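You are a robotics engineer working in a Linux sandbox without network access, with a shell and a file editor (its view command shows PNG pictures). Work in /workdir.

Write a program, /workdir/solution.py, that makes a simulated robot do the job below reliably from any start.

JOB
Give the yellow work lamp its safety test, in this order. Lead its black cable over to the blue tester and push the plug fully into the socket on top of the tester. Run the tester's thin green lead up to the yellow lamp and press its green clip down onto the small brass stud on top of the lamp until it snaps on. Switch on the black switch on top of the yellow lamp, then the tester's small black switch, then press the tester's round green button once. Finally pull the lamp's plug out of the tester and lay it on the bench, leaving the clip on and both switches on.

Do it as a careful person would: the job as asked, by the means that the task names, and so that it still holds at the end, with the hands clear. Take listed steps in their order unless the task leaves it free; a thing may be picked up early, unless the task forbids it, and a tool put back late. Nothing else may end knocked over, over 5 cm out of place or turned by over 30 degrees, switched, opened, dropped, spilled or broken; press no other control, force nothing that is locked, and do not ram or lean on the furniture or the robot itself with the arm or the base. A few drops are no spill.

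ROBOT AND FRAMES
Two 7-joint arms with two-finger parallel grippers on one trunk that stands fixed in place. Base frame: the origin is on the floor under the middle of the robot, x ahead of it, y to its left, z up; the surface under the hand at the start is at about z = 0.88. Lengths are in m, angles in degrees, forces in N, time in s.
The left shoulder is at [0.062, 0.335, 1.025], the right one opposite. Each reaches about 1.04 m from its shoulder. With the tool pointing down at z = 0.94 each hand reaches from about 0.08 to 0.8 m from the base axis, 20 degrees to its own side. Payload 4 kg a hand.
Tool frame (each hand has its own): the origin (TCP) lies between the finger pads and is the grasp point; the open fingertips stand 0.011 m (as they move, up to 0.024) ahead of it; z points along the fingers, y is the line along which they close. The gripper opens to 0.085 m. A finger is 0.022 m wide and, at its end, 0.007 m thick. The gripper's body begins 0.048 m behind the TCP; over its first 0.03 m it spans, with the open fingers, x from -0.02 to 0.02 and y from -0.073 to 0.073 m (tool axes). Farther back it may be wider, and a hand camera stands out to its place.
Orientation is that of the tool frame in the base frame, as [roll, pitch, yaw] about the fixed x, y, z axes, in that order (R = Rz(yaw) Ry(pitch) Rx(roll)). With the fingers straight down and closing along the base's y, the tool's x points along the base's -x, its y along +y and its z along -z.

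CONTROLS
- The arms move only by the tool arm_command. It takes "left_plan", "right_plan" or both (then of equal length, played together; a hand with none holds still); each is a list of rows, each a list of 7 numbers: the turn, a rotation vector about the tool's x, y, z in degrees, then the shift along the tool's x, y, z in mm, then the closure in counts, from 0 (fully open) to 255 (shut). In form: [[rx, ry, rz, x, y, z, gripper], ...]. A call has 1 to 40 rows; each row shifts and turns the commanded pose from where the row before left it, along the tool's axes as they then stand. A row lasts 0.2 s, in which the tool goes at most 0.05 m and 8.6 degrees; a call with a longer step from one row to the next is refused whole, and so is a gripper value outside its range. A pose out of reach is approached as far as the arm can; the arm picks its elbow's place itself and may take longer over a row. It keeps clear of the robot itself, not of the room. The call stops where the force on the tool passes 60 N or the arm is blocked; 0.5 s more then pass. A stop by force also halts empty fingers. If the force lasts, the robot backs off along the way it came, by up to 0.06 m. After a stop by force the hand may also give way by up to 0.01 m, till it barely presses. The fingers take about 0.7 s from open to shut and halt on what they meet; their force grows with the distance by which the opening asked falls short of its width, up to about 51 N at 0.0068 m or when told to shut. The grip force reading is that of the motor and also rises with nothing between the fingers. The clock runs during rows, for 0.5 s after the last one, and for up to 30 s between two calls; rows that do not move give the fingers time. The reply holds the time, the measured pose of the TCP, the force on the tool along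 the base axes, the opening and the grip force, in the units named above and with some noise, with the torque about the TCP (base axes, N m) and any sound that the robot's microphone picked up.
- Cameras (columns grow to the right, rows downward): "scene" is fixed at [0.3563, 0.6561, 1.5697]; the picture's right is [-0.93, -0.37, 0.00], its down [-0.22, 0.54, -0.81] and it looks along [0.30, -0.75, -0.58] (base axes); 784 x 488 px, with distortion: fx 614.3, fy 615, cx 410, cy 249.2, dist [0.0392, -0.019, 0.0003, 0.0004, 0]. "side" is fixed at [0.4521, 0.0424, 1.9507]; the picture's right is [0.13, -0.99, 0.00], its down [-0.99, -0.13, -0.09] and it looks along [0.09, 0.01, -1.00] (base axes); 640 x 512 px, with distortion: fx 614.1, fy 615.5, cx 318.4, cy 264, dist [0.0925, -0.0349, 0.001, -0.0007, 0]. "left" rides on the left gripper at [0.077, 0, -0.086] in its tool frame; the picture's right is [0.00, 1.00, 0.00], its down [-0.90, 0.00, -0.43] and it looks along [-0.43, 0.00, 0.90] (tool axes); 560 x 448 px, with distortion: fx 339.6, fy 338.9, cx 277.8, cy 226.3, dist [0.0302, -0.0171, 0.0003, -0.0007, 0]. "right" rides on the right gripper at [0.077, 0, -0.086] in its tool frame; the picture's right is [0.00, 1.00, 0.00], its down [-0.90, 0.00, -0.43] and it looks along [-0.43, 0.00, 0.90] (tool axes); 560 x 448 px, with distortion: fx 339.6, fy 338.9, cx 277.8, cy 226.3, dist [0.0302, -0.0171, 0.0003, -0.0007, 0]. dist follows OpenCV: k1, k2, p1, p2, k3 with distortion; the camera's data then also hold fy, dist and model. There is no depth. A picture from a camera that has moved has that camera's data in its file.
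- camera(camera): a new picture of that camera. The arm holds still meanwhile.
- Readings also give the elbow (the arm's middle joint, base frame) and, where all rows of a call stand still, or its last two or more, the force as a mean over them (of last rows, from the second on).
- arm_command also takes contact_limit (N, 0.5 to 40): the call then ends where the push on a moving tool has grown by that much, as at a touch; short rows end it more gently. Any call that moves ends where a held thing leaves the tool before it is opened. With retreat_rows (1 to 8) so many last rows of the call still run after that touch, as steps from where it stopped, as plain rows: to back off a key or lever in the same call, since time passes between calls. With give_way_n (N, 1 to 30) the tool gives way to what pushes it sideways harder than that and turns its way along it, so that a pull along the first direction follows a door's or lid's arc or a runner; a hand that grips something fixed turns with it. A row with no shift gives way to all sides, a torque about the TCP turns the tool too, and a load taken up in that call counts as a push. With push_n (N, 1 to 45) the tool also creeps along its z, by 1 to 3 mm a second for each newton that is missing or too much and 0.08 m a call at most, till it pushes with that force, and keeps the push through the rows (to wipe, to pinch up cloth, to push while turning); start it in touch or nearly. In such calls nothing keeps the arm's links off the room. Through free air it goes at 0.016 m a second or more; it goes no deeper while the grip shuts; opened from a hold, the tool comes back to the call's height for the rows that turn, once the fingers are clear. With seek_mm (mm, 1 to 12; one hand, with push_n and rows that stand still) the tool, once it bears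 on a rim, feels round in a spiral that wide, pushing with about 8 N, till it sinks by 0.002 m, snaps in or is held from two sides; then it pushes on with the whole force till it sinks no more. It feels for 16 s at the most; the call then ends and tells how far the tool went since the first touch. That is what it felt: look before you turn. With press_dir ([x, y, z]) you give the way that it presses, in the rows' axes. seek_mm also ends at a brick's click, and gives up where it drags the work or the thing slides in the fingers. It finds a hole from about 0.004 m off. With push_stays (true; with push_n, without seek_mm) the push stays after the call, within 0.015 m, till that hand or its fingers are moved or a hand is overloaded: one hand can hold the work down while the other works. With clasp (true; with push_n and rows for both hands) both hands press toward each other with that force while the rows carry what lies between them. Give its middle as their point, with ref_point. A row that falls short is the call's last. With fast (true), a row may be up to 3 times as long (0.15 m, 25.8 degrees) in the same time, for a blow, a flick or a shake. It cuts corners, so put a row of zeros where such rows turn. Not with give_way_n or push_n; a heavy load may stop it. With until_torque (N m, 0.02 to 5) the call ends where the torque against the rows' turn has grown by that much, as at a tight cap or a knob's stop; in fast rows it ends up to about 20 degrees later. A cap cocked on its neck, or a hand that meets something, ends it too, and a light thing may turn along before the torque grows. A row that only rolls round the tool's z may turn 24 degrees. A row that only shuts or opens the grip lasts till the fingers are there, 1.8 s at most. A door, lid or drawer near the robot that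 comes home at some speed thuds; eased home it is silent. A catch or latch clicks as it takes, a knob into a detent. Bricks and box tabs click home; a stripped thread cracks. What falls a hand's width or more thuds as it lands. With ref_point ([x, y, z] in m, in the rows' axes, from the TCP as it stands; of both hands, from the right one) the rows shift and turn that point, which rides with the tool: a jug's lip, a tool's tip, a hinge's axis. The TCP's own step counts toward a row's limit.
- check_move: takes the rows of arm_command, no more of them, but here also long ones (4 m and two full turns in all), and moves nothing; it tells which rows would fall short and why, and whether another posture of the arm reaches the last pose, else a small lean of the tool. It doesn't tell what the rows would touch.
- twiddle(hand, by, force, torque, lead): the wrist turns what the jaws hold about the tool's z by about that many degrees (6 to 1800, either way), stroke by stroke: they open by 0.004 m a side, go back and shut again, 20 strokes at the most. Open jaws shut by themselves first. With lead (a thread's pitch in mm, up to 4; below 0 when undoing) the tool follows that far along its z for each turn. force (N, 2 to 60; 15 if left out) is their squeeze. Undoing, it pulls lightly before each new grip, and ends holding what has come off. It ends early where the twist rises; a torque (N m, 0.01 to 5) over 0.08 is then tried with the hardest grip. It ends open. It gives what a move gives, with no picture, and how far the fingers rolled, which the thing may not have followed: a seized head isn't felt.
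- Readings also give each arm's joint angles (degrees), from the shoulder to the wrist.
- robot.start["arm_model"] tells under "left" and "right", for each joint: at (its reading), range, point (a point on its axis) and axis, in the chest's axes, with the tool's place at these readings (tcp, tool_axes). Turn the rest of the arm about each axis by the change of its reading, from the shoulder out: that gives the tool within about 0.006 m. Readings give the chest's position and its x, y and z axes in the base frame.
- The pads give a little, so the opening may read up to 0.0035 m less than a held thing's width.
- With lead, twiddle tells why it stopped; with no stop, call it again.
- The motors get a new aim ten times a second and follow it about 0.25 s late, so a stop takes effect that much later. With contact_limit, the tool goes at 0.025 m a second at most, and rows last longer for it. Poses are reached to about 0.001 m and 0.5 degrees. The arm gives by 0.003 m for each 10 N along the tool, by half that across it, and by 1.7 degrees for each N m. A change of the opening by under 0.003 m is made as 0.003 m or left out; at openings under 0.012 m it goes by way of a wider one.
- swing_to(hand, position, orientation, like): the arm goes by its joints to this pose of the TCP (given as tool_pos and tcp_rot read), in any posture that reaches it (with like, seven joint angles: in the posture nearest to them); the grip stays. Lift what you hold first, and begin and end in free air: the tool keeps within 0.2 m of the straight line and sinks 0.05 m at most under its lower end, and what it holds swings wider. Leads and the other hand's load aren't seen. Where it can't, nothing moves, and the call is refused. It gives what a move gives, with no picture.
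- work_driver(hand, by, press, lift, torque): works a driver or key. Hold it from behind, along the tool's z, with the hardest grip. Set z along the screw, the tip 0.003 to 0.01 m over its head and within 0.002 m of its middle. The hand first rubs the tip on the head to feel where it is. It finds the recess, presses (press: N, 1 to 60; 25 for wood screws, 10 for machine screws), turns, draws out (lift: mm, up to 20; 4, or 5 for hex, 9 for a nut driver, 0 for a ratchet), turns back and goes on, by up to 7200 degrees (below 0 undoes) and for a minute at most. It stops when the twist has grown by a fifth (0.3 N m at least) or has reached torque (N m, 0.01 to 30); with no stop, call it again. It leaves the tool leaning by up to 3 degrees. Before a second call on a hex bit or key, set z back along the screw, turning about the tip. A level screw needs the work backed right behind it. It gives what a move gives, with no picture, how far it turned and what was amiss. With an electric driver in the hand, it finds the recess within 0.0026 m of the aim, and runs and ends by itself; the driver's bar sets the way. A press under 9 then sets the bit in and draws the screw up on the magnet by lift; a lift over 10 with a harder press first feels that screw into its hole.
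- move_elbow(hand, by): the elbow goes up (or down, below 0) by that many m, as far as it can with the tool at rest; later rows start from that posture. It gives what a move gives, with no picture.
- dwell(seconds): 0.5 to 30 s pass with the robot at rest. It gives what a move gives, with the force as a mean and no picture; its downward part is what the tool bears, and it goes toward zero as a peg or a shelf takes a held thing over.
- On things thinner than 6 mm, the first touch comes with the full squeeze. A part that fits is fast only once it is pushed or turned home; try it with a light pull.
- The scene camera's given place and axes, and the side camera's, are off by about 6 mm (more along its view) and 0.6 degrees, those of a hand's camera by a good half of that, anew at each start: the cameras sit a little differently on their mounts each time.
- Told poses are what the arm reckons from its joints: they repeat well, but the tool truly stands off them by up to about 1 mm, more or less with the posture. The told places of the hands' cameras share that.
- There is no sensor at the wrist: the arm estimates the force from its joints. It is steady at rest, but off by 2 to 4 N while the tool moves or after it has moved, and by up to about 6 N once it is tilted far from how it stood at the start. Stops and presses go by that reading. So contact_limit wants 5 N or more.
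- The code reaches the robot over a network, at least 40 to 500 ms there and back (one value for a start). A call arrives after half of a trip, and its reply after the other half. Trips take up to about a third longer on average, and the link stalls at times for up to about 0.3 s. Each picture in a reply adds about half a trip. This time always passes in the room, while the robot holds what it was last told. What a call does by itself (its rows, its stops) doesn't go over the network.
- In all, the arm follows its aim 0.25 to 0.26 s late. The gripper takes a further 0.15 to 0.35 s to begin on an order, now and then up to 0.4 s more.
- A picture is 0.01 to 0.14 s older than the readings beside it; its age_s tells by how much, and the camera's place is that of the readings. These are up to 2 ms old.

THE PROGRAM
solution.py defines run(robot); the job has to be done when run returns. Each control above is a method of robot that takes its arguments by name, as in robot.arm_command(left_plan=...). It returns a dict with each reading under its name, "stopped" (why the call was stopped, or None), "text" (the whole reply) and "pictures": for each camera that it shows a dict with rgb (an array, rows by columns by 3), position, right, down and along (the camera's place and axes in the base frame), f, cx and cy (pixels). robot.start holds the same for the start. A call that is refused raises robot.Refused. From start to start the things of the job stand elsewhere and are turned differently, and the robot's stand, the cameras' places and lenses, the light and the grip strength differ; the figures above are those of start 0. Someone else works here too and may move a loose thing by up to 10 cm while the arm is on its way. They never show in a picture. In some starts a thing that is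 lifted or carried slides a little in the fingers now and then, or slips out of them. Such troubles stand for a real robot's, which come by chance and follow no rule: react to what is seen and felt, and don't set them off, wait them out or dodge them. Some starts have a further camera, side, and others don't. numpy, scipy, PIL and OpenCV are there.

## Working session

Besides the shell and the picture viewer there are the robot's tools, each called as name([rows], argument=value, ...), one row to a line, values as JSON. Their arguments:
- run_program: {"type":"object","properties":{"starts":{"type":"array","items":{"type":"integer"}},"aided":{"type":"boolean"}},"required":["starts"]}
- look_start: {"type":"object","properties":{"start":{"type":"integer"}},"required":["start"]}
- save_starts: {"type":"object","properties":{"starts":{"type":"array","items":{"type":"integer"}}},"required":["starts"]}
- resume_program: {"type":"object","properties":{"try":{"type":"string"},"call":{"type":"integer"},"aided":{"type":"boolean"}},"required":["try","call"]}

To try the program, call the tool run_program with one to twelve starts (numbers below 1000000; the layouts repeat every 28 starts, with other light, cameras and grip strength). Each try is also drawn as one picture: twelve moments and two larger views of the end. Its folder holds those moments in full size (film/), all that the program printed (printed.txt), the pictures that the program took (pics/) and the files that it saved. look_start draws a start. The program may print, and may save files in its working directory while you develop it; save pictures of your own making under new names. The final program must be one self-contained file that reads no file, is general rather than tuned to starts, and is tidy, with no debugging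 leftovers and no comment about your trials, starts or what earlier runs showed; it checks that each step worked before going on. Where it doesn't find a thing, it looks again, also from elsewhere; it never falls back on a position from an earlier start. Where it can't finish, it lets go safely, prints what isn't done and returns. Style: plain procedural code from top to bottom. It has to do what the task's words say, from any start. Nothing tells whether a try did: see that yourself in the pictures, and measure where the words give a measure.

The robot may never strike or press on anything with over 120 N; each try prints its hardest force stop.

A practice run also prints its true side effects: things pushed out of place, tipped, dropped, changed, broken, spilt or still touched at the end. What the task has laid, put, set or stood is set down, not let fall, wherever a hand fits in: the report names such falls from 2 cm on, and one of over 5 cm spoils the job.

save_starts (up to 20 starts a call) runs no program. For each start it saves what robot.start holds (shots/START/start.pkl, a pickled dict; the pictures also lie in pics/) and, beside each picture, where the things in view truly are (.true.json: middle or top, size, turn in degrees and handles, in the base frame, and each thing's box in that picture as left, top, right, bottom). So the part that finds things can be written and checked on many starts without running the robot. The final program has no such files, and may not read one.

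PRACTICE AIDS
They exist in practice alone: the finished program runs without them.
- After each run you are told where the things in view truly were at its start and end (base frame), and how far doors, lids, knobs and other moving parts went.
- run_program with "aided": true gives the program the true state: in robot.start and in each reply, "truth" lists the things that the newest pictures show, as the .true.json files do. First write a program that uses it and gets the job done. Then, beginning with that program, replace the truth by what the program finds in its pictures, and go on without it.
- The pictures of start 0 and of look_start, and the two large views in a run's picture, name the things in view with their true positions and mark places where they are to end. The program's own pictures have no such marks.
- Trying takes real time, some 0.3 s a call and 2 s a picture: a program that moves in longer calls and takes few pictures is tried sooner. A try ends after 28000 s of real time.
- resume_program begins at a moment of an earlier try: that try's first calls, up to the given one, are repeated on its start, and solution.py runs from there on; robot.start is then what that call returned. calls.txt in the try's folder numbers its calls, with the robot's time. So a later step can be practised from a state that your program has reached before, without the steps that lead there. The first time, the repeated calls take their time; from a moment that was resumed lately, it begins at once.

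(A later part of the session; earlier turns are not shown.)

```bash
cd /workdir; cat dev/parts/60_find.py
```

```text
# ---------------------------------------------------------------- finding the things

# A shape is its colour, its convex parts, and the height in its own frame under which its outline is not used.
SHAPES = {
    "tester": ("blue", [rounded_box((0.0835, 0.132, 0.03), 0.0095, (0, 0.0685, 0.0304))], 0.045),
    "lamp": ("yellow", [rounded_box((0.06, 0.025, 0.03), 0.008, (0, 0, 0.1397))], 0.155),
    "switch": ("black", [rounded_box((0.0057, 0.0037, 0.01), 0.0016, (0, 0, 0.01))], -1),
    "plug": ("black", [rounded_box(PLUG_HALF, 0.006),
                       rod((0, 1, 0), ((0, -0.019, 0.001), 0.0054), ((0, -0.034, 0.001), 0.0054))], -1),
    "clip": ("green", [rod(UP, ((0, 0, -0.012), 0.0113), ((0, 0, 0.0144), 0.01), ((0, 0, 0.017), 0.008)),
                       rod((0, 1, 0), ((0, -0.01, -0.0103), 0.0037), ((0, -0.02, -0.0103), 0.0037))], -1),
}
ON_BENCH = (0.01, 0.01, 0.0002, 0.1, 0.1, 6)


def survey(shift=0.0):
    """Both hands look over the bench from several poses, and so do the fixed cameras."""
    for hand in HANDS:
        want_fingers(hand, OPEN)
        if not park(hand):
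            return
    views = [take_picture(camera) for camera in known["fixed cameras"]]
    for position, heading, tilt in SURVEY:
        move_both({hand: mirrored(hand, np.array(position) + [shift, 0, 0], heading, tilt) for hand in HANDS})
        views += [take_picture(hand) for hand in HANDS]
    move_both({hand: rest_pose(hand) for hand in HANDS})
    for hand in HANDS:
        if hand not in known["mount error"]:
            calibrate(hand, [view for view in views if view["camera"] == hand])
    known["survey"] = views
    find_lamp(views)
    for place in likely_places(views, "red", [BENCH_Z + 0.165], (0.116, 0.048)):
        known["other lamp"] = shifted(place, -0.165 * UP)


def patch(view, image, middle, radius):
    """An image's values on a level square round a point, with their places and distances from it."""
    steps = np.arange(-radius, radius, 0.0004)
    points = grid(middle[0] + steps, middle[1] + steps, middle[2])
    pixels = project(view, points)
    clear = in_picture(view, pixels).all() and not hidden(view["pose"][:3, 3], middle, view["screens"])
    return sample(image, pixels), points, np.linalg.norm(points - middle, axis=-1) if clear else None


def find_tester():
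    """Places the tester by the outline of its case and then by the two holes of its socket."""
    views = [view for view in known["survey"] if view["camera"] in HANDS]
    for place in likely_places(known["survey"], "blue", [BENCH_Z + 0.06], (0.26, 0.16)):
        for yaw in (-90, 90):
            pose = place @ frame(turn(UP, yaw)) @ frame(position=(0, -0.0685, -0.06))
            pose, share = fit(views, SHAPES["tester"], pose, ON_BENCH)
            middles = []
            for view in views:
                black, points, away = patch(view, tone(view, "black"), placed(pose, SOCKET), 0.018)
                if away is not None:
                    holes = np.clip(black + 0.3, 0, 1) * (away < 0.018)
                    if 100 < holes.sum() < 500:
                        middles.append(np.average(points.reshape(-1, 3), axis=0, weights=holes.ravel()))
            if share > 0.3 and len(middles) >= 2:
                known["tester"] = frame(pose[:3, :3], np.median(middles, axis=0) - SOCKET)
                return True
    return False


def stud_evidence(views, lamp):
    """Above zero where the pictures show a dark spot at the stud's place on the lamp, below where they show none."""
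    evidence = 0.0
    for view in views:
        bright, _, away = patch(view, view["rgb"][..., :2].sum(axis=-1), placed(lamp, STUD), 0.016)
        green = patch(view, tone(view, "green"), placed(lamp, STUD), 0.008)[0]
        if away is not None and green.max() < 0.5:
            contrast = 1 - bright[away < 0.004].mean() / np.median(bright[(away > 0.013) & (away < 0.016)])
            evidence += np.clip(contrast - 0.08, -0.08, 0.15)
    return evidence


def place_lamp(pose, views):
    """Notes the lamp's pose: with the clip, once that is on, and till then turned round if the stud is opposite."""
    turned = pose @ frame(turn(UP, 180))
    if known["clip is on"]:
        known["clip"] = pose @ inverse(known["lamp"]) @ known["clip"]
    elif stud_evidence(views, turned) > stud_evidence(views, pose) + 0.04:
        pose = turned
    known["lamp"] = pose


def find_lamp(views):
    near = [view for view in views if view["camera"] in HANDS]
    for place in likely_places(views, "yellow", [BENCH_Z + 0.165], (0.116, 0.048)):
        pose, share = fit(near, SHAPES["lamp"], shifted(place, -0.165 * UP), ON_BENCH, (25, 16, 12, 8, 5, 3, 2))
        if share > 0.3:
            sides = (pose, pose @ frame(turn(UP, 180)))
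            place_lamp(min(sides, key=lambda side: turn_between(side, known.get("lamp", pose))), near)
            return True
    return False


def look_at(hand, target, distance, wish, load=None, leave_out=(), unseen=()):
    """A picture of target from a free pose; wish gives a cost for the direction from target to the camera."""
    poses = np.array([viewing_pose(target, distance, heading, tilt)
                      for heading in range(-135, 136, 15) for tilt in range(10, 61, 10)])
    cameras = poses[:, :3, :3] @ CAMERA_PLACE + poses[:, :3, 3]
    cost = 2 * awkwardness(hand, poses, OPEN if load is None else opening(hand), load, leave_out)
    cost += wish(unit(cameras - target)) + distance_between(poses, aim(hand)) + turn_between(poses, aim(hand)) / 150
    rim = target + 0.02 * np.array([level(degrees) for degrees in range(0, 360, 60)])
    screens = obstacles(leave_out + unseen) + hand_boxes(other_hand(hand), hand)[-2:]
    for index in np.flatnonzero(np.isfinite(cost)):
        cost[index] += 4 * hidden(cameras[index], rim, screens).mean()
    for index in np.argsort(cost)[:min(3, np.isfinite(cost).sum())]:
        before = known["reading"]
        if travel(hand, poses[index], load, leave_out):
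            return take_picture(hand)
        if known["reading"]["stopped"] and known["reading"] is not before:
            break
    return None


def from_above(directions):
    return (angle_between(directions, UP) / 25) ** 2


def nearer_hand(target):
    return min(HANDS, key=lambda hand: np.linalg.norm(target - shoulder(hand)))


def check_lamp(hand, load=None, leave_out=()):
    """Looks at the lamp from above and places it anew, wherever it now stands."""
    for _ in range(3):
        before = known["lamp"]
        view = look_at(hand, placed(before, LAMP_PIVOT), 0.22, from_above, load, leave_out, ("lamp switch", "clip"))
        if view is None:
            return None
        pose, share = fit([view], SHAPES["lamp"], before, ON_BENCH, (25, 12, 8, 5, 3, 2))
        if share > 0.5 and distance_between(pose, before) < 0.02:
            place_lamp(pose, [view])
            return view
        if not find_lamp([view]):
            find_lamp([view] + [take_picture(camera) for camera in known["fixed cameras"] + [other_hand(hand)]])
    return None


def resting_poses(name, position):
    """Ways in which the plug or the clip is likely to lie here, each with a handicap for how seldom it does."""
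    if name == "plug":
        leans = [(turn((1, 0, 0), tilt), 0.0) for tilt in (0, 20, 40, 70, -25, -70)]
        leans += [(turn((0, 1, 0), roll), 0.03) for roll in (-90, 90)]
    else:
        leans = [(np.eye(3), 0.0)] + [(turn((0, 1, 0), 90) @ turn(UP, roll), 0.03) for roll in range(0, 360, 60)]
    return [(frame(turn(UP, yaw) @ lean, position), handicap) for lean, handicap in leans for yaw in range(0, 360, 20)]


def contrast(views, shape, pose):
    """A rough measure of how well a shape covers its colour and no more."""
    colour, parts, _ = shape
    total = 0.0
    for view in views:
        points, normals = outline(view, parts, pose, 4.0)
        if len(points):
            pixels = project(view, placed(pose, points))[:, None] + np.array([-4, 4])[:, None] * normals[:, None]
            inside, outside = np.clip(sample(tone(view, colour), pixels), 0, 1).mean(axis=0)
            total += inside - 0.5 * outside
    return total


def best_fit(views, shape, guesses):
    """The best of the fits from the most promising guesses: its pose, its share and its handicap."""
    guesses = sorted(guesses, key=lambda guess: guess[1] - contrast(views, shape, guess[0]))[:10]
    fits = [fit(views, shape, pose, (0.005, 0.005, 0.005, 12, 8, 12)) + (handicap,) for pose, handicap in guesses]
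    return max(fits, key=lambda entry: entry[1] - entry[2])


def pin_evidence(views, pose):
    """How clearly something thin stands out where the pins of a plug in this pose would be."""
    total = 0.0
    for view, tip in itertools.product(views, PIN_TIPS):
        points = placed(pose, tip + np.outer(np.linspace(0.002, 0.014, 7), UP))
        across = 0.0045 * unit(np.cross(pose[:3, 2], points[0] - view["pose"][:3, 3]))
        strip = points[:, None] + np.array([-1, 0, 1])[:, None] * across
        covered = hidden(view["pose"][:3, 3], strip, view["screens"] + [box(pose, -PLUG_HALF, PLUG_HALF)])
        left, pin, right = np.moveaxis(sample(view["rgb"], project(view, strip)), 1, 0)
        standout = np.minimum(np.abs(pin - left).mean(axis=1), np.abs(pin - right).mean(axis=1))
        total += np.sum(np.clip(standout / 10 - 1, -1, 2)[~covered.any(axis=1)])
    return total


def pins_side(views, pose):
    """The plug's outline is the same upside down; this picks the pose whose pins show and stand on, not in, things."""
    def merit(side):
        lowest = room_at(placed(side, np.vstack([PIN_TIPS, *SHAPES["plug"][1]])), obstacles(("socket",))).min()
        return pin_evidence(views, side) / 10 + side[2, 2] + min(lowest + 0.004, 0) / 0.003 - abs(lowest) / 0.008

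    return max((pose, pose @ frame(turn((0, 1, 0), 180))), key=merit)


def pose_in(views, name, position):
    """The pose of the plug or the clip near a position, and the share of its outline that fits."""
    shape, radius = SHAPES[name], 0.0205 if name == "plug" else 0.013
    ball = (shape[0], [rounded_box(np.full(3, radius), radius)], -1)
    middle = fit(views, ball, frame(position=position), (0.01, 0.01, 0.01, 0, 0, 0), (24, 16, 12))[0][:3, 3]
    pose, share, handicap = best_fit(views, shape, resting_poses(name, middle))
    if share < 0.65:
        any_way = [(frame(rotation, middle), 0.1) for rotation in Rotation.random(300, known["random"]).as_matrix()]
        pose, share, _ = max([(pose, share, handicap), best_fit(views, shape, any_way)], key=lambda one: one[1] - one[2])
    return pins_side(views, pose) if name == "plug" else pose, share


def cable_near(views, middle):
    """Points round a place that are black in all of these views, and not for a known thing: a cable."""
    steps = np.arange(-0.06, 0.061, 0.003)
    heights = np.arange(max(BENCH_Z + 0.003, middle[2] - 0.03), middle[2] + 0.07, 0.003)
    points = np.array([grid(middle[0] + steps, middle[1] + steps, height) for height in heights])
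    dark = boxes_of("plate", "foot", "yoke", "switch", "plug")
    if "plug" in known:
        dark.append(box(known["plug"], (-0.008, -0.055, -0.008), (0.008, 0.0, 0.009)))
    black = len(views) > 1
    for view in views:
        pixels = project(view, points.reshape(len(heights), -1, 3))
        black = black & (sample(cv2.dilate(tone(view, "black"), np.ones((3, 3))), pixels) > 0.5)
    points = points.reshape(len(heights), -1, 3)[black]
    for view in views:
        origin = view["pose"][:3, 3]
        points = points[~hidden(origin, origin + 3 * (points - origin), view["screens"] + dark)]
    return points


def places_for(name, views, count):
    """Where these views suggest the plug or the clip: on the bench, on the tester, in the socket or on the lamp."""
    size, heights = (0.036, (0.018, 0.031, 0.08, 0.109)) if name == "plug" else (0.022, (0.016, 0.076, 0.19))
    solids = boxes_of("head", "foot", "yoke", "plate", "tester", "socket", "button", "outlet", "gun", "wall")
    places = likely_places(views, SHAPES[name][0], BENCH_Z + np.array(heights), (size, size), count, solids)
    return [place[:3, 3] for place in places if np.linalg.norm(place[:3, 3] - placed(known["tester"], BUTTON)) > 0.03]


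def socket_goals():
    """The plug's two poses in the socket, each with a cost; its cable had better leave toward the wall."""
    return [(known["tester"] @ frame(turn(UP, yaw), PLUG_HOME), cost) for yaw, cost in ((90, 0), (-90, 4))]


def plug_in_socket():
    return "plug" in known and distance_between(known["plug"], socket_goals()[0][0]) < 0.017


def socket_is_filled(views):
    """Whether it is black where the top of a seated plug would be; that holds also with the cable lying across."""
    top = placed(known["tester"], PLUG_HOME + PLUG_HALF * UP)
    patches = [patch(view, tone(view, "black"), top, 0.011) for view in views]
    shares = [np.mean(black > 0.3) for black, _, away in patches if away is not None]
    return len(shares) > 0 and min(shares) > 0.8


def close_views(hand, place):
    """A view of a place from above and another from well aside."""
    first = look_at(hand, place, 0.2, from_above)
    if first is None:
        return []
    sight = first["pose"][:3, 3] - place
    second = look_at(hand, place, 0.2, lambda ways: (np.maximum(42 - angle_between(ways, sight), 0) / 12) ** 2)
    return [view for view in (first, second) if view]


def map_cable(hand, name, views):
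    """Notes where the black cable runs near a thing; beside the clip, a third view tells that more exactly."""
    middle = known[name][:3, 3]
    known["cable"] = cable_near(views, middle)
    if name == "clip" and np.sum(np.linalg.norm(known["cable"] - middle, axis=1) < 0.04) > 10:
        across = unit(np.cross(*(view["pose"][:3, 3] - middle for view in views)))
        third = look_at(hand, middle, 0.22, lambda ways: (np.maximum(0.55 - np.abs(ways @ across), 0) / 0.12) ** 2,
                        unseen=(name,))
        if third:
            known["cable"] = cable_near(views + [third], middle)


def look_closely(name, place, least_share, allowance=0.0, follow=True):
    """Places the plug or the clip from close views of a place; tells whether it is there.

    That share of its outline has to fit, less the allowance if it lies right at the place. What shows only near the
    rim of the pictures is followed up with new ones.
    """
    hand = nearer_hand(place)
    want_fingers(hand, OPEN)
    if distance_between(aim(other_hand(hand)), frame(position=place)) < 0.35:
        park(other_hand(hand))
    views = close_views(hand, place)
    for near in places_for(name, views, 3) if views else []:
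        if math.dist(near[:2], place[:2]) > (0.16 if follow else 0.06):
            continue
        pose, share = pose_in(views, name, near)
        away = math.dist(pose[:3, 3], place)
        if share + allowance * (away < 0.03) > least_share and room_at(pose[:3, 3], obstacles()) > 0.005:
            if away > 0.06 and follow:
                return look_closely(name, pose[:3, 3], least_share, 0.05, False)
            known[name] = pose
            break
    if name == "plug" and name not in known and socket_is_filled(views):
        fits = [fit(views, SHAPES[name], goal, (0.001, 0.001, 0.005, 2, 2, 2)) for goal, _ in socket_goals()]
        known[name] = max(fits, key=lambda entry: entry[1])[0]
    if name in known:
        map_cable(hand, name, views)
    return name in known


def find_loose(name):
    """Finds the plug or the clip: where it was last, else by the views of the whole bench, else by new ones."""
    least_share, shifts = 0.62 if name == "plug" else 0.5, (None, 0.0, 0.05)
    if name in known:
        if look_closely(name, known.pop(name)[:3, 3], least_share, 0.15):
            return True
        shifts = (0.0, 0.05, -0.03)
    for shift in shifts:
        if shift is not None:
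            survey(shift)
        if any(look_closely(name, place, least_share) for place in places_for(name, known["survey"], 4)[:3]):
            return True
        least_share -= 0.08
    return False


def switch_is_on(view, pivot):
    off, on = (fit([view], SHAPES["switch"], pivot @ frame(turn((1, 0, 0), lean)), (0.001,) * 3 + (2,) * 3, (4, 2))[1]
               for lean in (30, -30))
    return on > max(off, 0.2)
```

```bash
cd /workdir; cat dev/parts/70_carry.py
```

```text
# ---------------------------------------------------------------- picking up and carrying

# The openings that the jaws read on the plug's sides, ends and neck and on the clip, and what they open by beyond.
SIDES, ENDS, NECK, BARREL = 0.0363, 0.0402, 0.0102, 0.0222
SPARE = 0.022

# Balls that cover a thing, in its own frame.
BULK = {"plug": np.array([[0, 0, -0.004, 0.028]]), "clip": np.array([[0, 0, -0.004, 0.013], [0, 0, 0.006, 0.013]])}


def grip_pose(middle, around, lean, depth, width):
    """A tool pose from above a thing, closing along its y turned by around; the fingertips pass middle by depth."""
    rotation = turn(UP, around) @ turn((0, 1, 0), -lean) @ np.diag([1.0, -1.0, -1.0])
    return backed(frame(rotation, middle), tip_reach(width) - depth)


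def depth_for(lean):
    """How far leaning fingertips may pass a thing's middle and still keep off what is under it."""
    return (0.0112 - 0.011 * abs(math.sin(math.radians(lean)))) / math.cos(math.radians(lean))


def grips_for(name):
    """For each width that a thing may be held by: tool poses in its own frame, each with a cost."""
    leans = range(-70, 71, 10)
    if name == "clip":
        return {BARREL: [(grip_pose((0, 0, 0.006), around, lean, depth_for(lean), BARREL), ((lean - 15) / 50) ** 2)
                         for around in range(0, 360, 20) for lean in leans]}
    grips = {SIDES: [(grip_pose((0, along, 0), around, lean, depth_for(lean), SIDES),
                      ((lean - 15) / 50) ** 2 + 150 * abs(along))
                     for along in (0, -0.011, 0.009) for around in (90, 270) for lean in leans],
             ENDS: [(grip_pose((0, 0, 0), around, side * lean, -0.0075, ENDS), 4 + (lean / 60) ** 2)
                    for around in (0, 180) for side in (-1, 1) for lean in range(40, 141, 10)]}
    if not plug_in_socket():
        grips[NECK] = [(frame(turn((0, 1, 0), roll), (0, -0.035, 0.001)) @ grip_pose((0, 0, 0), around, lean, 0.006, NECK),
                        6 + (lean / 40) ** 2)
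                       for roll in range(0, 360, 15) for around, side in ((90, 1), (270, -1))
                       for lean in side * np.array([0, 20, 40])]
    return grips


def load_of(name, hold):
    return np.c_[placed(hold, BULK[name][:, :3]), BULK[name][:, 3]]


def cost_of_working(hand, name, poses, width):
    """A cost for gripping or letting go at these tool poses; off the bench, that goes with a hard push or pull."""
    at_work, drawn_back = (awkwardness(hand, tools, width, None, (name, "other arm"))
                           for tools in (shifted(poses, 0.002 * UP), backed(poses, 0.055)))
    return 0.7 * at_work + 0.5 * drawn_back + effort(hand, poses) * (poses[:, 2, 3] > BENCH_Z + 0.1)


def cost_of_placing(hand, name, goals, grips, width, start):
    """A cost for taking each grip from its start pose to each of the goals, which are poses with their own costs."""
    places = np.array([goal @ grips for goal, _ in goals])
    costs = cost_of_working(hand, name, places.reshape(-1, 4, 4), width + SPARE / 2).reshape(len(goals), -1)
    return costs + [[cost] for _, cost in goals] + (turn_between(places, start) / 120) ** 2


def cable_in_jaws(pose, width):
    """A cost for the cable that the fingers would meet on their way to this pose, and more if it runs across them."""
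    x, y, z = placed(inverse(pose), known["cable"]).T
    near = (np.abs(x) < 0.025) & (np.abs(y) < width / 2 + 0.009) & (z > -0.1) & (z < 0.026)
    if near.sum() < 5:
        return 0.0
    course = np.linalg.eigh(np.cov(x[near], y[near]))[1][:, -1]
    return math.sqrt(np.clip((0.016 - np.abs(x[near])) / 0.008, 0, 1).sum()) * (0.3 + course[0] ** 2)


def cost_of_picking(hand, name, poses, width):
    """A cost for gripping a thing at these tool poses; the socket takes a pull that needs the wrist near the body."""
    costs = cost_of_working(hand, name, poses, width + SPARE)
    for index in np.flatnonzero(np.isfinite(costs)):
        costs[index] += cable_in_jaws(poses[index], width + SPARE)
    for tried_hand, tried in known["tried"]:
        alike = (distance_between(poses, tried) < 0.02) * np.clip(1.5 - turn_between(poses, tried) / 22, 0, 2)
        costs += alike * (2.5 if tried_hand == hand else 0.5)
    if name == "plug" and plug_in_socket():
        wrists = backed(poses, WRIST_TO_TCP)[:, :2, 3]
        costs += ((np.linalg.norm(wrists - shoulder(hand)[:2], axis=1) - 0.44) / 0.04) ** 2
    return costs


def plan_carry(name, goals):
    """Ways to take a thing to one of the goals or else to a better place on the bench, the best first.

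    Each is a hand, the tool's pose in the thing's frame and the width held. The neck is only good for the bench.
    """
    plans, on_bench = [], [(goal, cost + (25 if name == "plug" else 40)) for goal, cost in bench_goals(name)]
    for hand, (width, choices) in itertools.product(HANDS, grips_for(name).items()):
        grips = np.array([grip for grip, _ in choices])
        costs = cost_of_picking(hand, name, known[name] @ grips, width) + [cost for _, cost in choices]
        usable, onward = np.argsort(costs)[:np.isfinite(costs).sum()], np.full(len(grips), np.inf)
        for ends, some in ((goals if width != NECK else [], usable[:150]), (on_bench, usable[:24])):
            if ends and len(some):
                placing = cost_of_placing(hand, name, ends, grips[some], width, known[name] @ grips[some])
                onward[some] = np.minimum(onward[some], placing.min(axis=0))
        plans += [(cost, hand, grip, width) for cost, grip in zip(costs + onward, grips) if np.isfinite(cost)]
    return [plan[1:] for plan in sorted(plans, key=lambda plan: plan[0])]


def best_goal(hand, name, goals):
    """The goal that suits the way in which the hand holds the thing, or None."""
    costs = cost_of_placing(hand, name, goals, inverse(known["hold"])[None], known["grip width"], aim(hand))
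    return goals[np.argmin(costs)][0] if np.isfinite(costs.min()) else None


def bench_goals(name):
    """Poses on free parts of the bench behind and beside the tester, each with a cost; the plug may lie on its side."""
    stances = [(np.eye(3), 0.031 if name == "plug" else 0.017, 0)]
    if name == "plug":
        stances += [(turn((0, 1, 0), roll), PLUG_HALF[0], 8) for roll in (-90, 90)]
    goals = []
    for x, y, (stance, height, cost) in itertools.product((-0.1, 0.0, 0.15, 0.2), (0.11, 0.17, 0.23, 0.29), stances):
        spot = placed(known["tester"], (x, y, height))
        room = room_at(spot, obstacles(("bench", name)))
        if room > 0.045:
            cost += 8 * math.hypot(x - 0.16, y - 0.15) + 20 * max(0, 0.08 - room)
            for yaw in range(0, 360, 45) if stance[2, 2] > 0.5 else (90, 180):
                rotation = turn(UP, yaw) @ stance
                goals.append((frame(rotation, spot), cost + (wrapped(yaw - 135) / 120) ** 2 + 4 * rotation[0, 2]))
    return goals


def holds(hand):
    """Whether the jaws are shut on the thing last gripped."""
    return known["holder"] == hand and opening(hand) > 0.6 * known["grip width"]


def let_go(hand, width):
    """Opens the fingers and draws them back."""
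    known["holder"] = None
    set_fingers(hand, width)
    forget_strain(hand)
    move(hand, backed(aim(hand), 0.02), shifted(backed(aim(hand), 0.045), 0.015 * UP), pace=0.015)


def spread_cable(hand, name, pose, width):
    """Opens shut fingers just short of the thing, which pushes strands of cable out of their way to this pose."""
    tips = np.array([(x, y, tip_reach(0)) for x in np.linspace(-0.011, 0.011, 7) for y in (-0.007, 0.007)])
    stops = [backed(pose, back) for back in np.arange(0.055, 0.0, -0.001)]
    free = list(itertools.takewhile(lambda stop: room_at(placed(stop, tips), boxes_of(name)).min() > 0.001, stops))
    if free:
        move(hand, free[-1], pace=0.005, contact_limit=6)
    set_fingers(hand, width + SPARE)


def close_on(hand, name, grip, width):
    """From just above the thing, places it once more and grips it; tells whether it is held well enough.

    With the cable caught too, the grip is not firm; that will do to move a plug out of a place where grips failed.
    """
    view, in_socket = take_picture(hand), name == "plug" and plug_in_socket()
    if not (in_socket and socket_is_filled([view])):
        pose, share = fit([view], SHAPES[name], known[name], (0.002, 0.002, 0.001, 1, 1, 2), (14, 8, 5, 3, 2))
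        if share < 0.3:
            return False
        known[name] = pose
    pose, way = known[name] @ grip, [backed(known[name] @ grip, 0.035)]
    if opening(hand) < width:
        spread_cable(hand, name, pose, width)
        way = []
    if not move(hand, *way, pose, pace=0.005, contact_limit=12) or off_aim(hand):
        let_go(hand, width + SPARE)
        return False
    set_fingers(hand, 0)
    excess = opening(hand) - width
    firm = abs(excess) < 0.0017 and width != NECK
    may_be_loose = width == NECK or name == "plug" and not in_socket and known["tried"]
    if not (firm or may_be_loose and -0.004 < excess < 0.012):
        let_go(hand, width + SPARE)
        return False
    known.update({"holder": hand, "hold": inverse(grip), "held": name, "firm": firm, "grip width": opening(hand)})
    known["taken from"] = known.pop(name)
    return True


def take_hold(name, goals):
    """Grips the plug or the clip, fit for one of the goals or else for the bench; gives the hand, or None."""
    in_socket = name == "plug" and plug_in_socket()
    for hand, grip, width in plan_carry(name, goals)[:4]:
        pose = known[name] @ grip
        comes_shut = width != NECK and (in_socket or cable_in_jaws(pose, width + SPARE) > 0)
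        want_fingers(hand, 0 if comes_shut else width + SPARE)
        if distance_between(aim(other_hand(hand)), pose) < 0.35:
            park(other_hand(hand))
        arrived = travel(hand, backed(pose, 0.055))
        if arrived and in_socket:
            swing_elbow_in(hand)
        if arrived and close_on(hand, name, grip, width):
            return hand
        known["tried"].append((hand, pose))
        if arrived:
            break
    return None


def lift(hand):
    """Lifts what was just gripped back the way the fingers came; tells whether it came along."""
    out = shifted(backed(aim(hand), 0.03), 0.004 * UP)
    return move(hand, out, shifted(out, 0.02 * UP), pace=0.012) and holds(hand)


def check_hold(hand, name, views):
    """Measures how the thing sits in the fingers, from views of this very moment; it can only slide along the pads."""
    colour, parts, floor = SHAPES[name]
    shape, tool = (colour, [placed(known["hold"], part) for part in parts], floor), measured(hand)
    pose, share = fit(views, shape, tool, (0.001, 0.0003, 0.001, 0.3, 1.5, 0.3), (10, 6, 3, 2))
    slid, slid_share = fit(views, shape, tool, (0.004, 0.0005, 0.004, 0.5, 4, 0.5), (30, 20, 12, 6, 3, 2))
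    if max(share, slid_share) > 0.3:
        known["hold"] = inverse(tool) @ (slid if slid_share > share + 0.15 else pose) @ known["hold"]


def held_pose(hand):
    return measured(hand) @ known["hold"]


def carry(hand, name, goal):
    """Takes the held thing to a pose, keeping it low; tells whether it is there and still held."""
    def height(route):
        return 3 * max(0, route[:, 2, 3].max() - max(route[-1, 2, 3], aim(hand)[2, 3]))

    return travel(hand, goal @ inverse(known["hold"]), load_of(name, known["hold"]), pace=0.025, extra_cost=height) and holds(hand)


def lead_round_lamp(hand, goal):
    """Where the lamp is in the way, takes the plug past it on the side that does not wind the cable round it."""
    lamp = known["lamp"][:3, 3]
    here, there = bearing(held_pose(hand)[:3, 3] - lamp), bearing(goal[:3, 3] - lamp)
    wound, sweep = wrapped(here - bearing(known["lamp"][:3, 1])), wrapped(there - here)
    if abs(wound + sweep) > 230:
        sweep -= math.copysign(360, sweep)
    if abs(sweep) < 110:
        return True
    halfway = [frame(pose[:3, :3], lamp + reach * level(here + sweep / 2) + rise * UP)
               for pose in between(held_pose(hand), goal, (0, 0.25, 0.5, 0.75, 1))
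               for reach in (0.09, 0.11, 0.14) for rise in (0.09, 0.13, 0.17, 0.21, 0.24)]
    tools = np.array(halfway) @ inverse(known["hold"])
    costs = awkwardness(hand, tools, opening(hand), load_of("plug", known["hold"]))
    costs += [5 * pose[2, 3] - 10 * math.dist(pose[:2, 3], lamp[:2]) for pose in halfway]
    return not np.isfinite(costs.min()) or carry(hand, "plug", halfway[np.argmin(costs)])


def lay_down(hand, name):
    """Sets the held thing down on a free part of the bench, or failing that right below, and lets go of it."""
    goals = bench_goals(name)
    if name == "clip" and known["taken from"][2, 3] < BENCH_Z + 0.03:
        goals.append((known["taken from"], -5))
    for _ in range(3):
        goal = best_goal(hand, name, goals) if goals and holds(hand) else None
        if goal is None or carry(hand, name, shifted(goal, 0.02 * UP)):
            break
        goals = [entry for entry in goals if distance_between(entry[0], goal) > 0.01]
    if holds(hand):
        move(hand, shifted(aim(hand), (BENCH_Z + 0.005 - held_pose(hand)[2, 3]) * UP), pace=0.003, contact_limit=6)
    if holds(hand):
        known[name] = held_pose(hand)
    let_go(hand, known["grip width"] + SPARE)


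def put_away(hand, name):
    """After a try that failed: lays down what is still held, and looks over the bench anew."""
    lay_down(hand, name)
    survey()
```

```bash
cd /workdir; cat dev/parts/80_steps.py dev/parts/99_run.py
```

```text
# ---------------------------------------------------------------- the steps of the test

def above_home(pose):
    return pose[2, 3] - placed(known["tester"], PLUG_HOME)[2]


def seated(pose):
    return min((goal for goal, _ in socket_goals()), key=lambda goal: turn_between(goal, pose))


def push_plug_home(hand):
    """Pushes the held plug down into the socket, feeling for the holes if its pins stand on the face."""
    listen()
    move(hand, shifted(aim(hand), -(above_home(held_pose(hand)) + 0.002) * UP), pace=0.002, contact_limit=8)
    if above_home(held_pose(hand)) > 0.0135:
        press(hand, 15, seek_mm=6)
    press(hand, 25)
    if above_home(held_pose(hand)) > 0.0115 and not heard("snap"):
        return False
    press_till_snap(hand, (45,))
    known["plug"] = held_pose(hand)
    let_go(hand, known["grip width"] + 0.016)
    return True


def trail_cable(hand, goal):
    """Takes the plug to the lamp's side of the socket first, so that its cable trails beside the socket's face."""
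    for aside in (0.09, 0.06):
        beside = shifted(goal, aside * known["tester"][:3, 1] + 0.035 * UP)
        tool, load = beside @ inverse(known["hold"]), load_of("plug", known["hold"])
        if awkwardness(hand, tool[None], opening(hand), load)[0] < 20:
            carry(hand, "plug", beside)
            return


def insert_plug(hand):
    """Takes the held plug to the socket, lines it up with the help of the other hand's camera and pushes it in."""
    goal = best_goal(hand, "plug", socket_goals()) if known["firm"] else None
    if not (lift(hand) and lead_round_lamp(hand, socket_goals()[0][0] if goal is None else goal)) or goal is None:
        return False
    trail_cable(hand, goal)
    for aside in (0.0, 0.0, 0.004, -0.004):
        if not carry(hand, "plug", shifted(goal, 0.042 * UP)):
            return False
        closing = measured(hand)[:3, 1]
        side = look_at(other_hand(hand), held_pose(hand)[:3, 3], 0.24, lambda ways: 4 * (1 - np.abs(ways @ closing)))
        check_hold(hand, "plug", [view for view in (take_picture(hand), side) if view])
        above = shifted(goal, 0.024 * UP + aside * np.cross(closing, UP))
        settle_at(hand, above @ inverse(known["hold"]))
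        if not holds(hand):
            return False
        if push_plug_home(hand):
            return True
        move(hand, shifted(aim(hand), 0.03 * UP), pace=0.01)
    return False


def look_at_plug():
    """Checks on the plug in the socket with both hands' cameras, from where they are, or else looks for it."""
    views = [take_picture(hand) for hand in HANDS]
    if heard("snap") and socket_is_filled(views):
        return True
    pose, share = fit(views, SHAPES["plug"], known["plug"], (0.003, 0.003, 0.006, 4, 4, 4), (16, 10, 6, 3, 2))
    if share < 0.3:
        return socket_is_filled(views) or find_loose("plug")
    known["plug"] = pose
    return True


def hover_over(top, leave_out):
    """Brings shut fingertips over a point; gives the hand and the pose in which they touch it."""
    poses = np.array([backed(tool_pose(top, heading, tilt), tip_reach(0))
                      for heading in range(-90, 91, 15) for tilt in (0, 10, 20)])
    choices = []
    for hand in HANDS:
        costs = awkwardness(hand, poses, 0.0, None, leave_out + ("other arm",)) + angle_between(poses[:, :3, 2], -UP) / 20
        costs += distance_between(poses, aim(hand)) + turn_between(poses, aim(hand)) / 200
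        costs += (angle_between(poses[:, :3, 0], (1, 0, 0)) / 90) ** 2
        choices += [(cost, hand, pose) for cost, pose in zip(costs, poses) if np.isfinite(cost)]
    for _, hand, pose in sorted(choices, key=lambda choice: choice[0])[:4]:
        park(other_hand(hand))
        want_fingers(hand, 0)
        if travel(hand, shifted(pose, 0.05 * UP)):
            return hand, pose
    return None, None


def press_on_plug():
    """Presses a plug that stands in the socket down with the fingertips."""
    hand, touch = hover_over(placed(known["plug"], PLUG_HALF * UP), ("plug", "socket"))
    if hand:
        move(hand, shifted(touch, 0.01 * UP), pace=0.015)
        move(hand, shifted(touch, -0.02 * UP), pace=0.003, contact_limit=10)
        press_till_snap(hand, (25, 45))
        move(hand, shifted(aim(hand), 0.07 * UP), pace=0.02)


def stand_plug_in_socket():
    for _ in range(8):
        if not find_loose("plug"):
            return False
        if plug_in_socket():
            return True
        hand = take_hold("plug", socket_goals())
        if hand and not insert_plug(hand):
            put_away(hand, "plug")
        elif hand and look_at_plug() and plug_in_socket():
            return True
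    return False


def plug_in():
    """The plug is home once it snaps in. Where hard presses bring no snap, it is taken out for a new try."""
    for tries_left in (2, 1, 0):
        if not stand_plug_in_socket():
            return False
        for _ in range(2):
            if plug_in_socket() and not heard("snap"):
                press_on_plug()
                look_at_plug()
        if plug_in_socket() and (heard("snap") or not tries_left and above_home(known["plug"]) < 0.001):
            known["plug"] = seated(known["plug"])
            return True
        if plug_in_socket() and tries_left:
            known["plug"] = shifted(seated(known["plug"]), above_home(known["plug"]) * UP)
            unplug()
    return False


def stud_goals():
    """The clip's poses on the stud; its lead had better leave toward the tester and clear of the switch."""
    home = placed(known["lamp"], CLIP_HOME)
    to_tester, to_switch = bearing(placed(known["tester"], LEAD_START) - home), bearing(-known["lamp"][:3, 0])
    return [(frame(turn(UP, lead + 90), home), (wrapped(lead - to_tester) / 100) ** 2 + 2 * (abs(wrapped(lead - to_switch)) < 50))
            for lead in range(0, 360, 20)]


def snap_clip(hand):
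    """Takes the held clip to the stud and presses till it snaps."""
    for _ in range(2):
        view = holds(hand) and check_lamp(hand, load_of("clip", known["hold"]))
        goal = best_goal(hand, "clip", stud_goals()) if view and holds(hand) else None
        if goal is None or not carry(hand, "clip", shifted(goal, 0.02 * UP)):
            return False
        check_hold(hand, "clip", [take_picture(hand)])
        settle_at(hand, shifted(goal, 0.008 * UP) @ inverse(known["hold"]))
        listen()
        move(hand, shifted(aim(hand), -0.02 * UP), pace=0.002, contact_limit=6)
        touches = holds(hand) and abs(held_pose(hand)[2, 3] - goal[2, 3]) < 0.011
        if touches and not press_till_snap(hand, (18, 30)):
            press(hand, 20, seek_mm=4)
            press_till_snap(hand, (45,))
        if heard("snap"):
            known["clip"] = goal
            let_go(hand, BARREL + 0.016)
            return True
        move(hand, shifted(aim(hand), 0.03 * UP), pace=0.01)
    return False


def clip_is_on(view):
    pose, share = fit([view], SHAPES["clip"], known["clip"], (0.002, 0.002, 0.002, 2, 2, 20), (12, 8, 5, 3, 2))
    return share > 0.3 and distance_between(pose, known["clip"]) < 0.008


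def clip_on():
    hand = nearer_hand(known["lamp"][:3, 3])
    park(other_hand(hand))
    check_lamp(hand)
    for _ in range(5):
        if not find_loose("clip"):
            return False
        if heard("snap") and np.linalg.norm(known["clip"][:3, 3] - placed(known["lamp"], CLIP_HOME)) < 0.006:
            known["clip is on"] = True
            return True
        hand = take_hold("clip", stud_goals())
        if hand is None:
            continue
        if not (lift(hand) and snap_clip(hand)):
            put_away(hand, "clip")
        elif clip_is_on(take_picture(hand)):
            known["clip is on"] = True
            return True
    return False


def pivot_of(name):
    """The frame at a switch's pivot: the lever turns about x, and toward y for on."""
    if name == "lamp":
        return known["lamp"] @ frame(position=LAMP_PIVOT)
    return known["tester"] @ frame(turn(UP, -90), TESTER_PIVOT)


def switch_strokes(name):
    """Ways to grip a lever and turn it over that keep off the case under it, as tool poses, and a cost for each."""
    corners = [(x, y, tip_reach(0.02), 0.0015) for x in (-0.011, 0.011) for y in (-0.019, 0.019)]
    balls = np.vstack([corners, hand_balls(0.022)])
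    case = [named_boxes()["lamp head" if name == "lamp" else "tester"]]
    strokes, costs = [], []
    for around, lean, end in itertools.product(range(0, 360, 15), range(-90, 91, 6), (-15, -5)):
        leans = pivot_of(name) @ np.array([frame(turn((1, 0, 0), angle)) for angle in np.linspace(30, end, 4)])
        for height in np.arange(0.012, 0.0211, 0.001):
            stroke = leans @ grip_pose((0, 0, height), around, lean, 0.007, 0.01)
            stroke = np.array([backed(stroke[0], 0.035), *stroke, backed(stroke[-1], 0.02)])
            centres = balls[:, :3] @ stroke[:, :3, :3].transpose(0, 2, 1) + stroke[:, None, :3, 3]
            if (room_at(centres, case) > balls[:, 3]).all():
                strokes.append(stroke)
                costs.append(100 * height + abs(math.sin(math.radians(2 * around))) / 2 + (end + 15) / 5)
                break
    return inverse(pivot_of(name)) @ np.array(strokes), np.array(costs)


def turn_lever(hand, name, stroke):
    """Grips the lever and turns it about its pivot, which neither pushes nor tips what it sits on."""
    want_fingers(hand, 0.022)
    if not travel(hand, pivot_of(name) @ stroke[0]):
        return False
    if name == "lamp":
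        pose, share = fit([take_picture(hand)], SHAPES["lamp"], known["lamp"], (0.002, 0.002, 0.0002, 0.1, 0.1, 1))
        if share < 0.3:
            return False
        place_lamp(pose, [])
    poses = pivot_of(name) @ stroke
    if not np.isfinite(trace(hand, [poses[1:]], 0.022, None, (f"{name} switch", "lamp head", "tester"))[0]):
        return False
    listen()
    if move(hand, poses[1], pace=0.005, contact_limit=8):
        set_fingers(hand, 0)
        if 0.005 < opening(hand) < 0.02:
            move(hand, *poses[2:5], pace=0.015)
        set_fingers(hand, 0.022)
    forget_strain(hand)
    move(hand, backed(aim(hand), 0.02), pace=0.015)
    return switch_is_on(take_picture(hand), pivot_of(name)) or heard("click")


def switch_on(name):
    strokes, stroke_costs = switch_strokes(name)
    tried = {hand: np.zeros(len(strokes)) for hand in HANDS}
    for attempt in range(5):
        if attempt and name == "lamp":
            view = check_lamp(nearer_hand(known["lamp"][:3, 3]))
            if view and switch_is_on(view, pivot_of(name)):
                return True
        poses = pivot_of(name) @ strokes
        costs = {}
        for hand in HANDS:
            cost = awkwardness(hand, poses.reshape(-1, 4, 4), 0.022, None, (f"{name} switch", "lamp head" if name == "lamp" else "tester", "other arm"))
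            costs[hand] = cost.reshape(len(poses), -1).mean(axis=1) + stroke_costs + tried[hand]
            costs[hand] += distance_between(poses[:, 0], aim(hand)) + turn_between(poses[:, 0], aim(hand)) / 200
        hand = min(HANDS, key=lambda hand: costs[hand].min())
        best = np.argmin(costs[hand])
        if not np.isfinite(costs[hand][best]):
            return False
        park(other_hand(hand))
        if turn_lever(hand, name, strokes[best]):
            return True
        tried[hand] += 2 * (turn_between(strokes[:, 1], strokes[best, 1]) < 25)
    return False


def display(hand):
    """What the tester's display shows, as a unit vector of grey values."""
    view, steps = take_picture(hand), np.linspace(-1, 1, 60)
    points = placed(known["tester"], DISPLAY + grid(0.016 * steps, 0.045 * steps, 0.0))
    grey = sample(cv2.GaussianBlur(view["rgb"][..., 1], (0, 0), 1.5), project(view, points)).ravel()
    return unit(grey - grey.mean())


def run_test():
    """Presses the button once and waits till the display changes again, at the test's end."""
    hand, touch = hover_over(placed(known["tester"], BUTTON), ("button", "tester"))
    if hand is None:
        return False
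    ready = display(hand)
    for limit in (12, 25, 40):
        listen()
        move(hand, shifted(touch, 0.01 * UP), pace=0.015)
        move(hand, shifted(touch, -0.02 * UP), pace=0.003, contact_limit=limit)
        move(hand, shifted(touch, 0.05 * UP), pace=0.02)
        running = display(hand)
        if heard("click") or running @ ready < 0.8:
            for _ in range(6):
                call("dwell", seconds=2)
                if display(hand) @ running < 0.8:
                    break
            return True
    return False


def pull_plug(hand):
    """Pulls the gripped plug straight up; tells whether it came out and is still held."""
    start = aim(hand)
    if move(hand, shifted(start, 0.024 * UP), pace=0.003):
        move(hand, shifted(start, 0.055 * UP), pace=0.008)
    forget_strain(hand)
    return holds(hand) and above_home(held_pose(hand)) > 0.03


def plug_on_bench():
    return known["plug"][2, 3] < BENCH_Z + 0.037


def unplug():
    """Takes the plug out of the socket and to the bench, and sees that it stays there."""
    known["cable"] = np.zeros((0, 3))
    for _ in range(6):
        in_socket = plug_in_socket()
        hand = take_hold("plug", [])
        if hand and (pull_plug(hand) if in_socket else lift(hand)):
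            check_hold(hand, "plug", [take_picture(hand)])
            lay_down(hand, "plug")
        elif hand:
            known["tried"].append((hand, aim(hand)))
            known["plug"] = held_pose(hand) if holds(hand) else known["taken from"]
            let_go(hand, known["grip width"] + SPARE)
        if not find_loose("plug"):
            return False
        if plug_on_bench():
            return True
    return False


def get_ready():
    for hand in HANDS:
        if measured(hand)[2, 3] < 1.2:
            move(hand, shifted(measured(hand), 0.07 * UP))
        swing_to_rest(hand)
    for shift in (0.0, 0.05, -0.05):
        survey(shift)
        if "lamp" in known and find_tester():
            return True
    return False


def still_set():
    """Whether the clip and both switches have stayed on."""
    hand = nearer_hand(placed(known["tester"], TESTER_PIVOT))
    park(other_hand(hand))
    tester = look_at(hand, placed(known["tester"], TESTER_PIVOT), 0.24, from_above, unseen=("tester switch",))
    hand = nearer_hand(known["lamp"][:3, 3])
    park(other_hand(hand))
    lamp = check_lamp(hand)
    if not (tester and lamp):
        return False
    return clip_is_on(lamp) and switch_is_on(lamp, pivot_of("lamp")) and switch_is_on(tester, pivot_of("tester"))


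def clear_away():
    """Lays down whatever is still held and takes both hands out of the way."""
    for hand in HANDS:
        if holds(hand):
            lay_down(hand, known["held"])
    for hand in HANDS:
        park(hand)


def run(robot):
    start = robot.start
    known.clear()
    known.update({"robot": robot, "reading": start, "model": start["arm_model"],
                  "chest": np.array(start["chest position"]), "random": np.random.default_rng(0),
                  "fixed cameras": [camera for camera in start["pictures"] if camera not in HANDS],
                  "closure": dict.fromkeys(HANDS, 0), "holder": None, "mount error": {}, "gain": {},
                  "sounds": [], "tried": [], "clip is on": False})
    known["aim"] = {hand: measured(hand) for hand in HANDS}
    steps = [("find the tester and the lamp", get_ready),
             ("plug the lamp into the tester", plug_in),
             ("snap the clip onto the stud", clip_on),
             ("switch the lamp on", lambda: switch_on("lamp")),
             ("switch the tester on", lambda: switch_on("tester")),
             ("press the test button", run_test),
             ("unplug the lamp and lay the plug on the bench", unplug),
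             ("see that the clip and both switches are still on", still_set)]
    try:
        while steps and steps[0][1]():
            print("Done:", steps.pop(0)[0])
    except (robot.Refused, ArithmeticError, LookupError, ValueError, cv2.error) as trouble:
        print("Giving up:", repr(trouble))
    for words, _ in steps:
        print("Not done:", words)
    clear_away()
```

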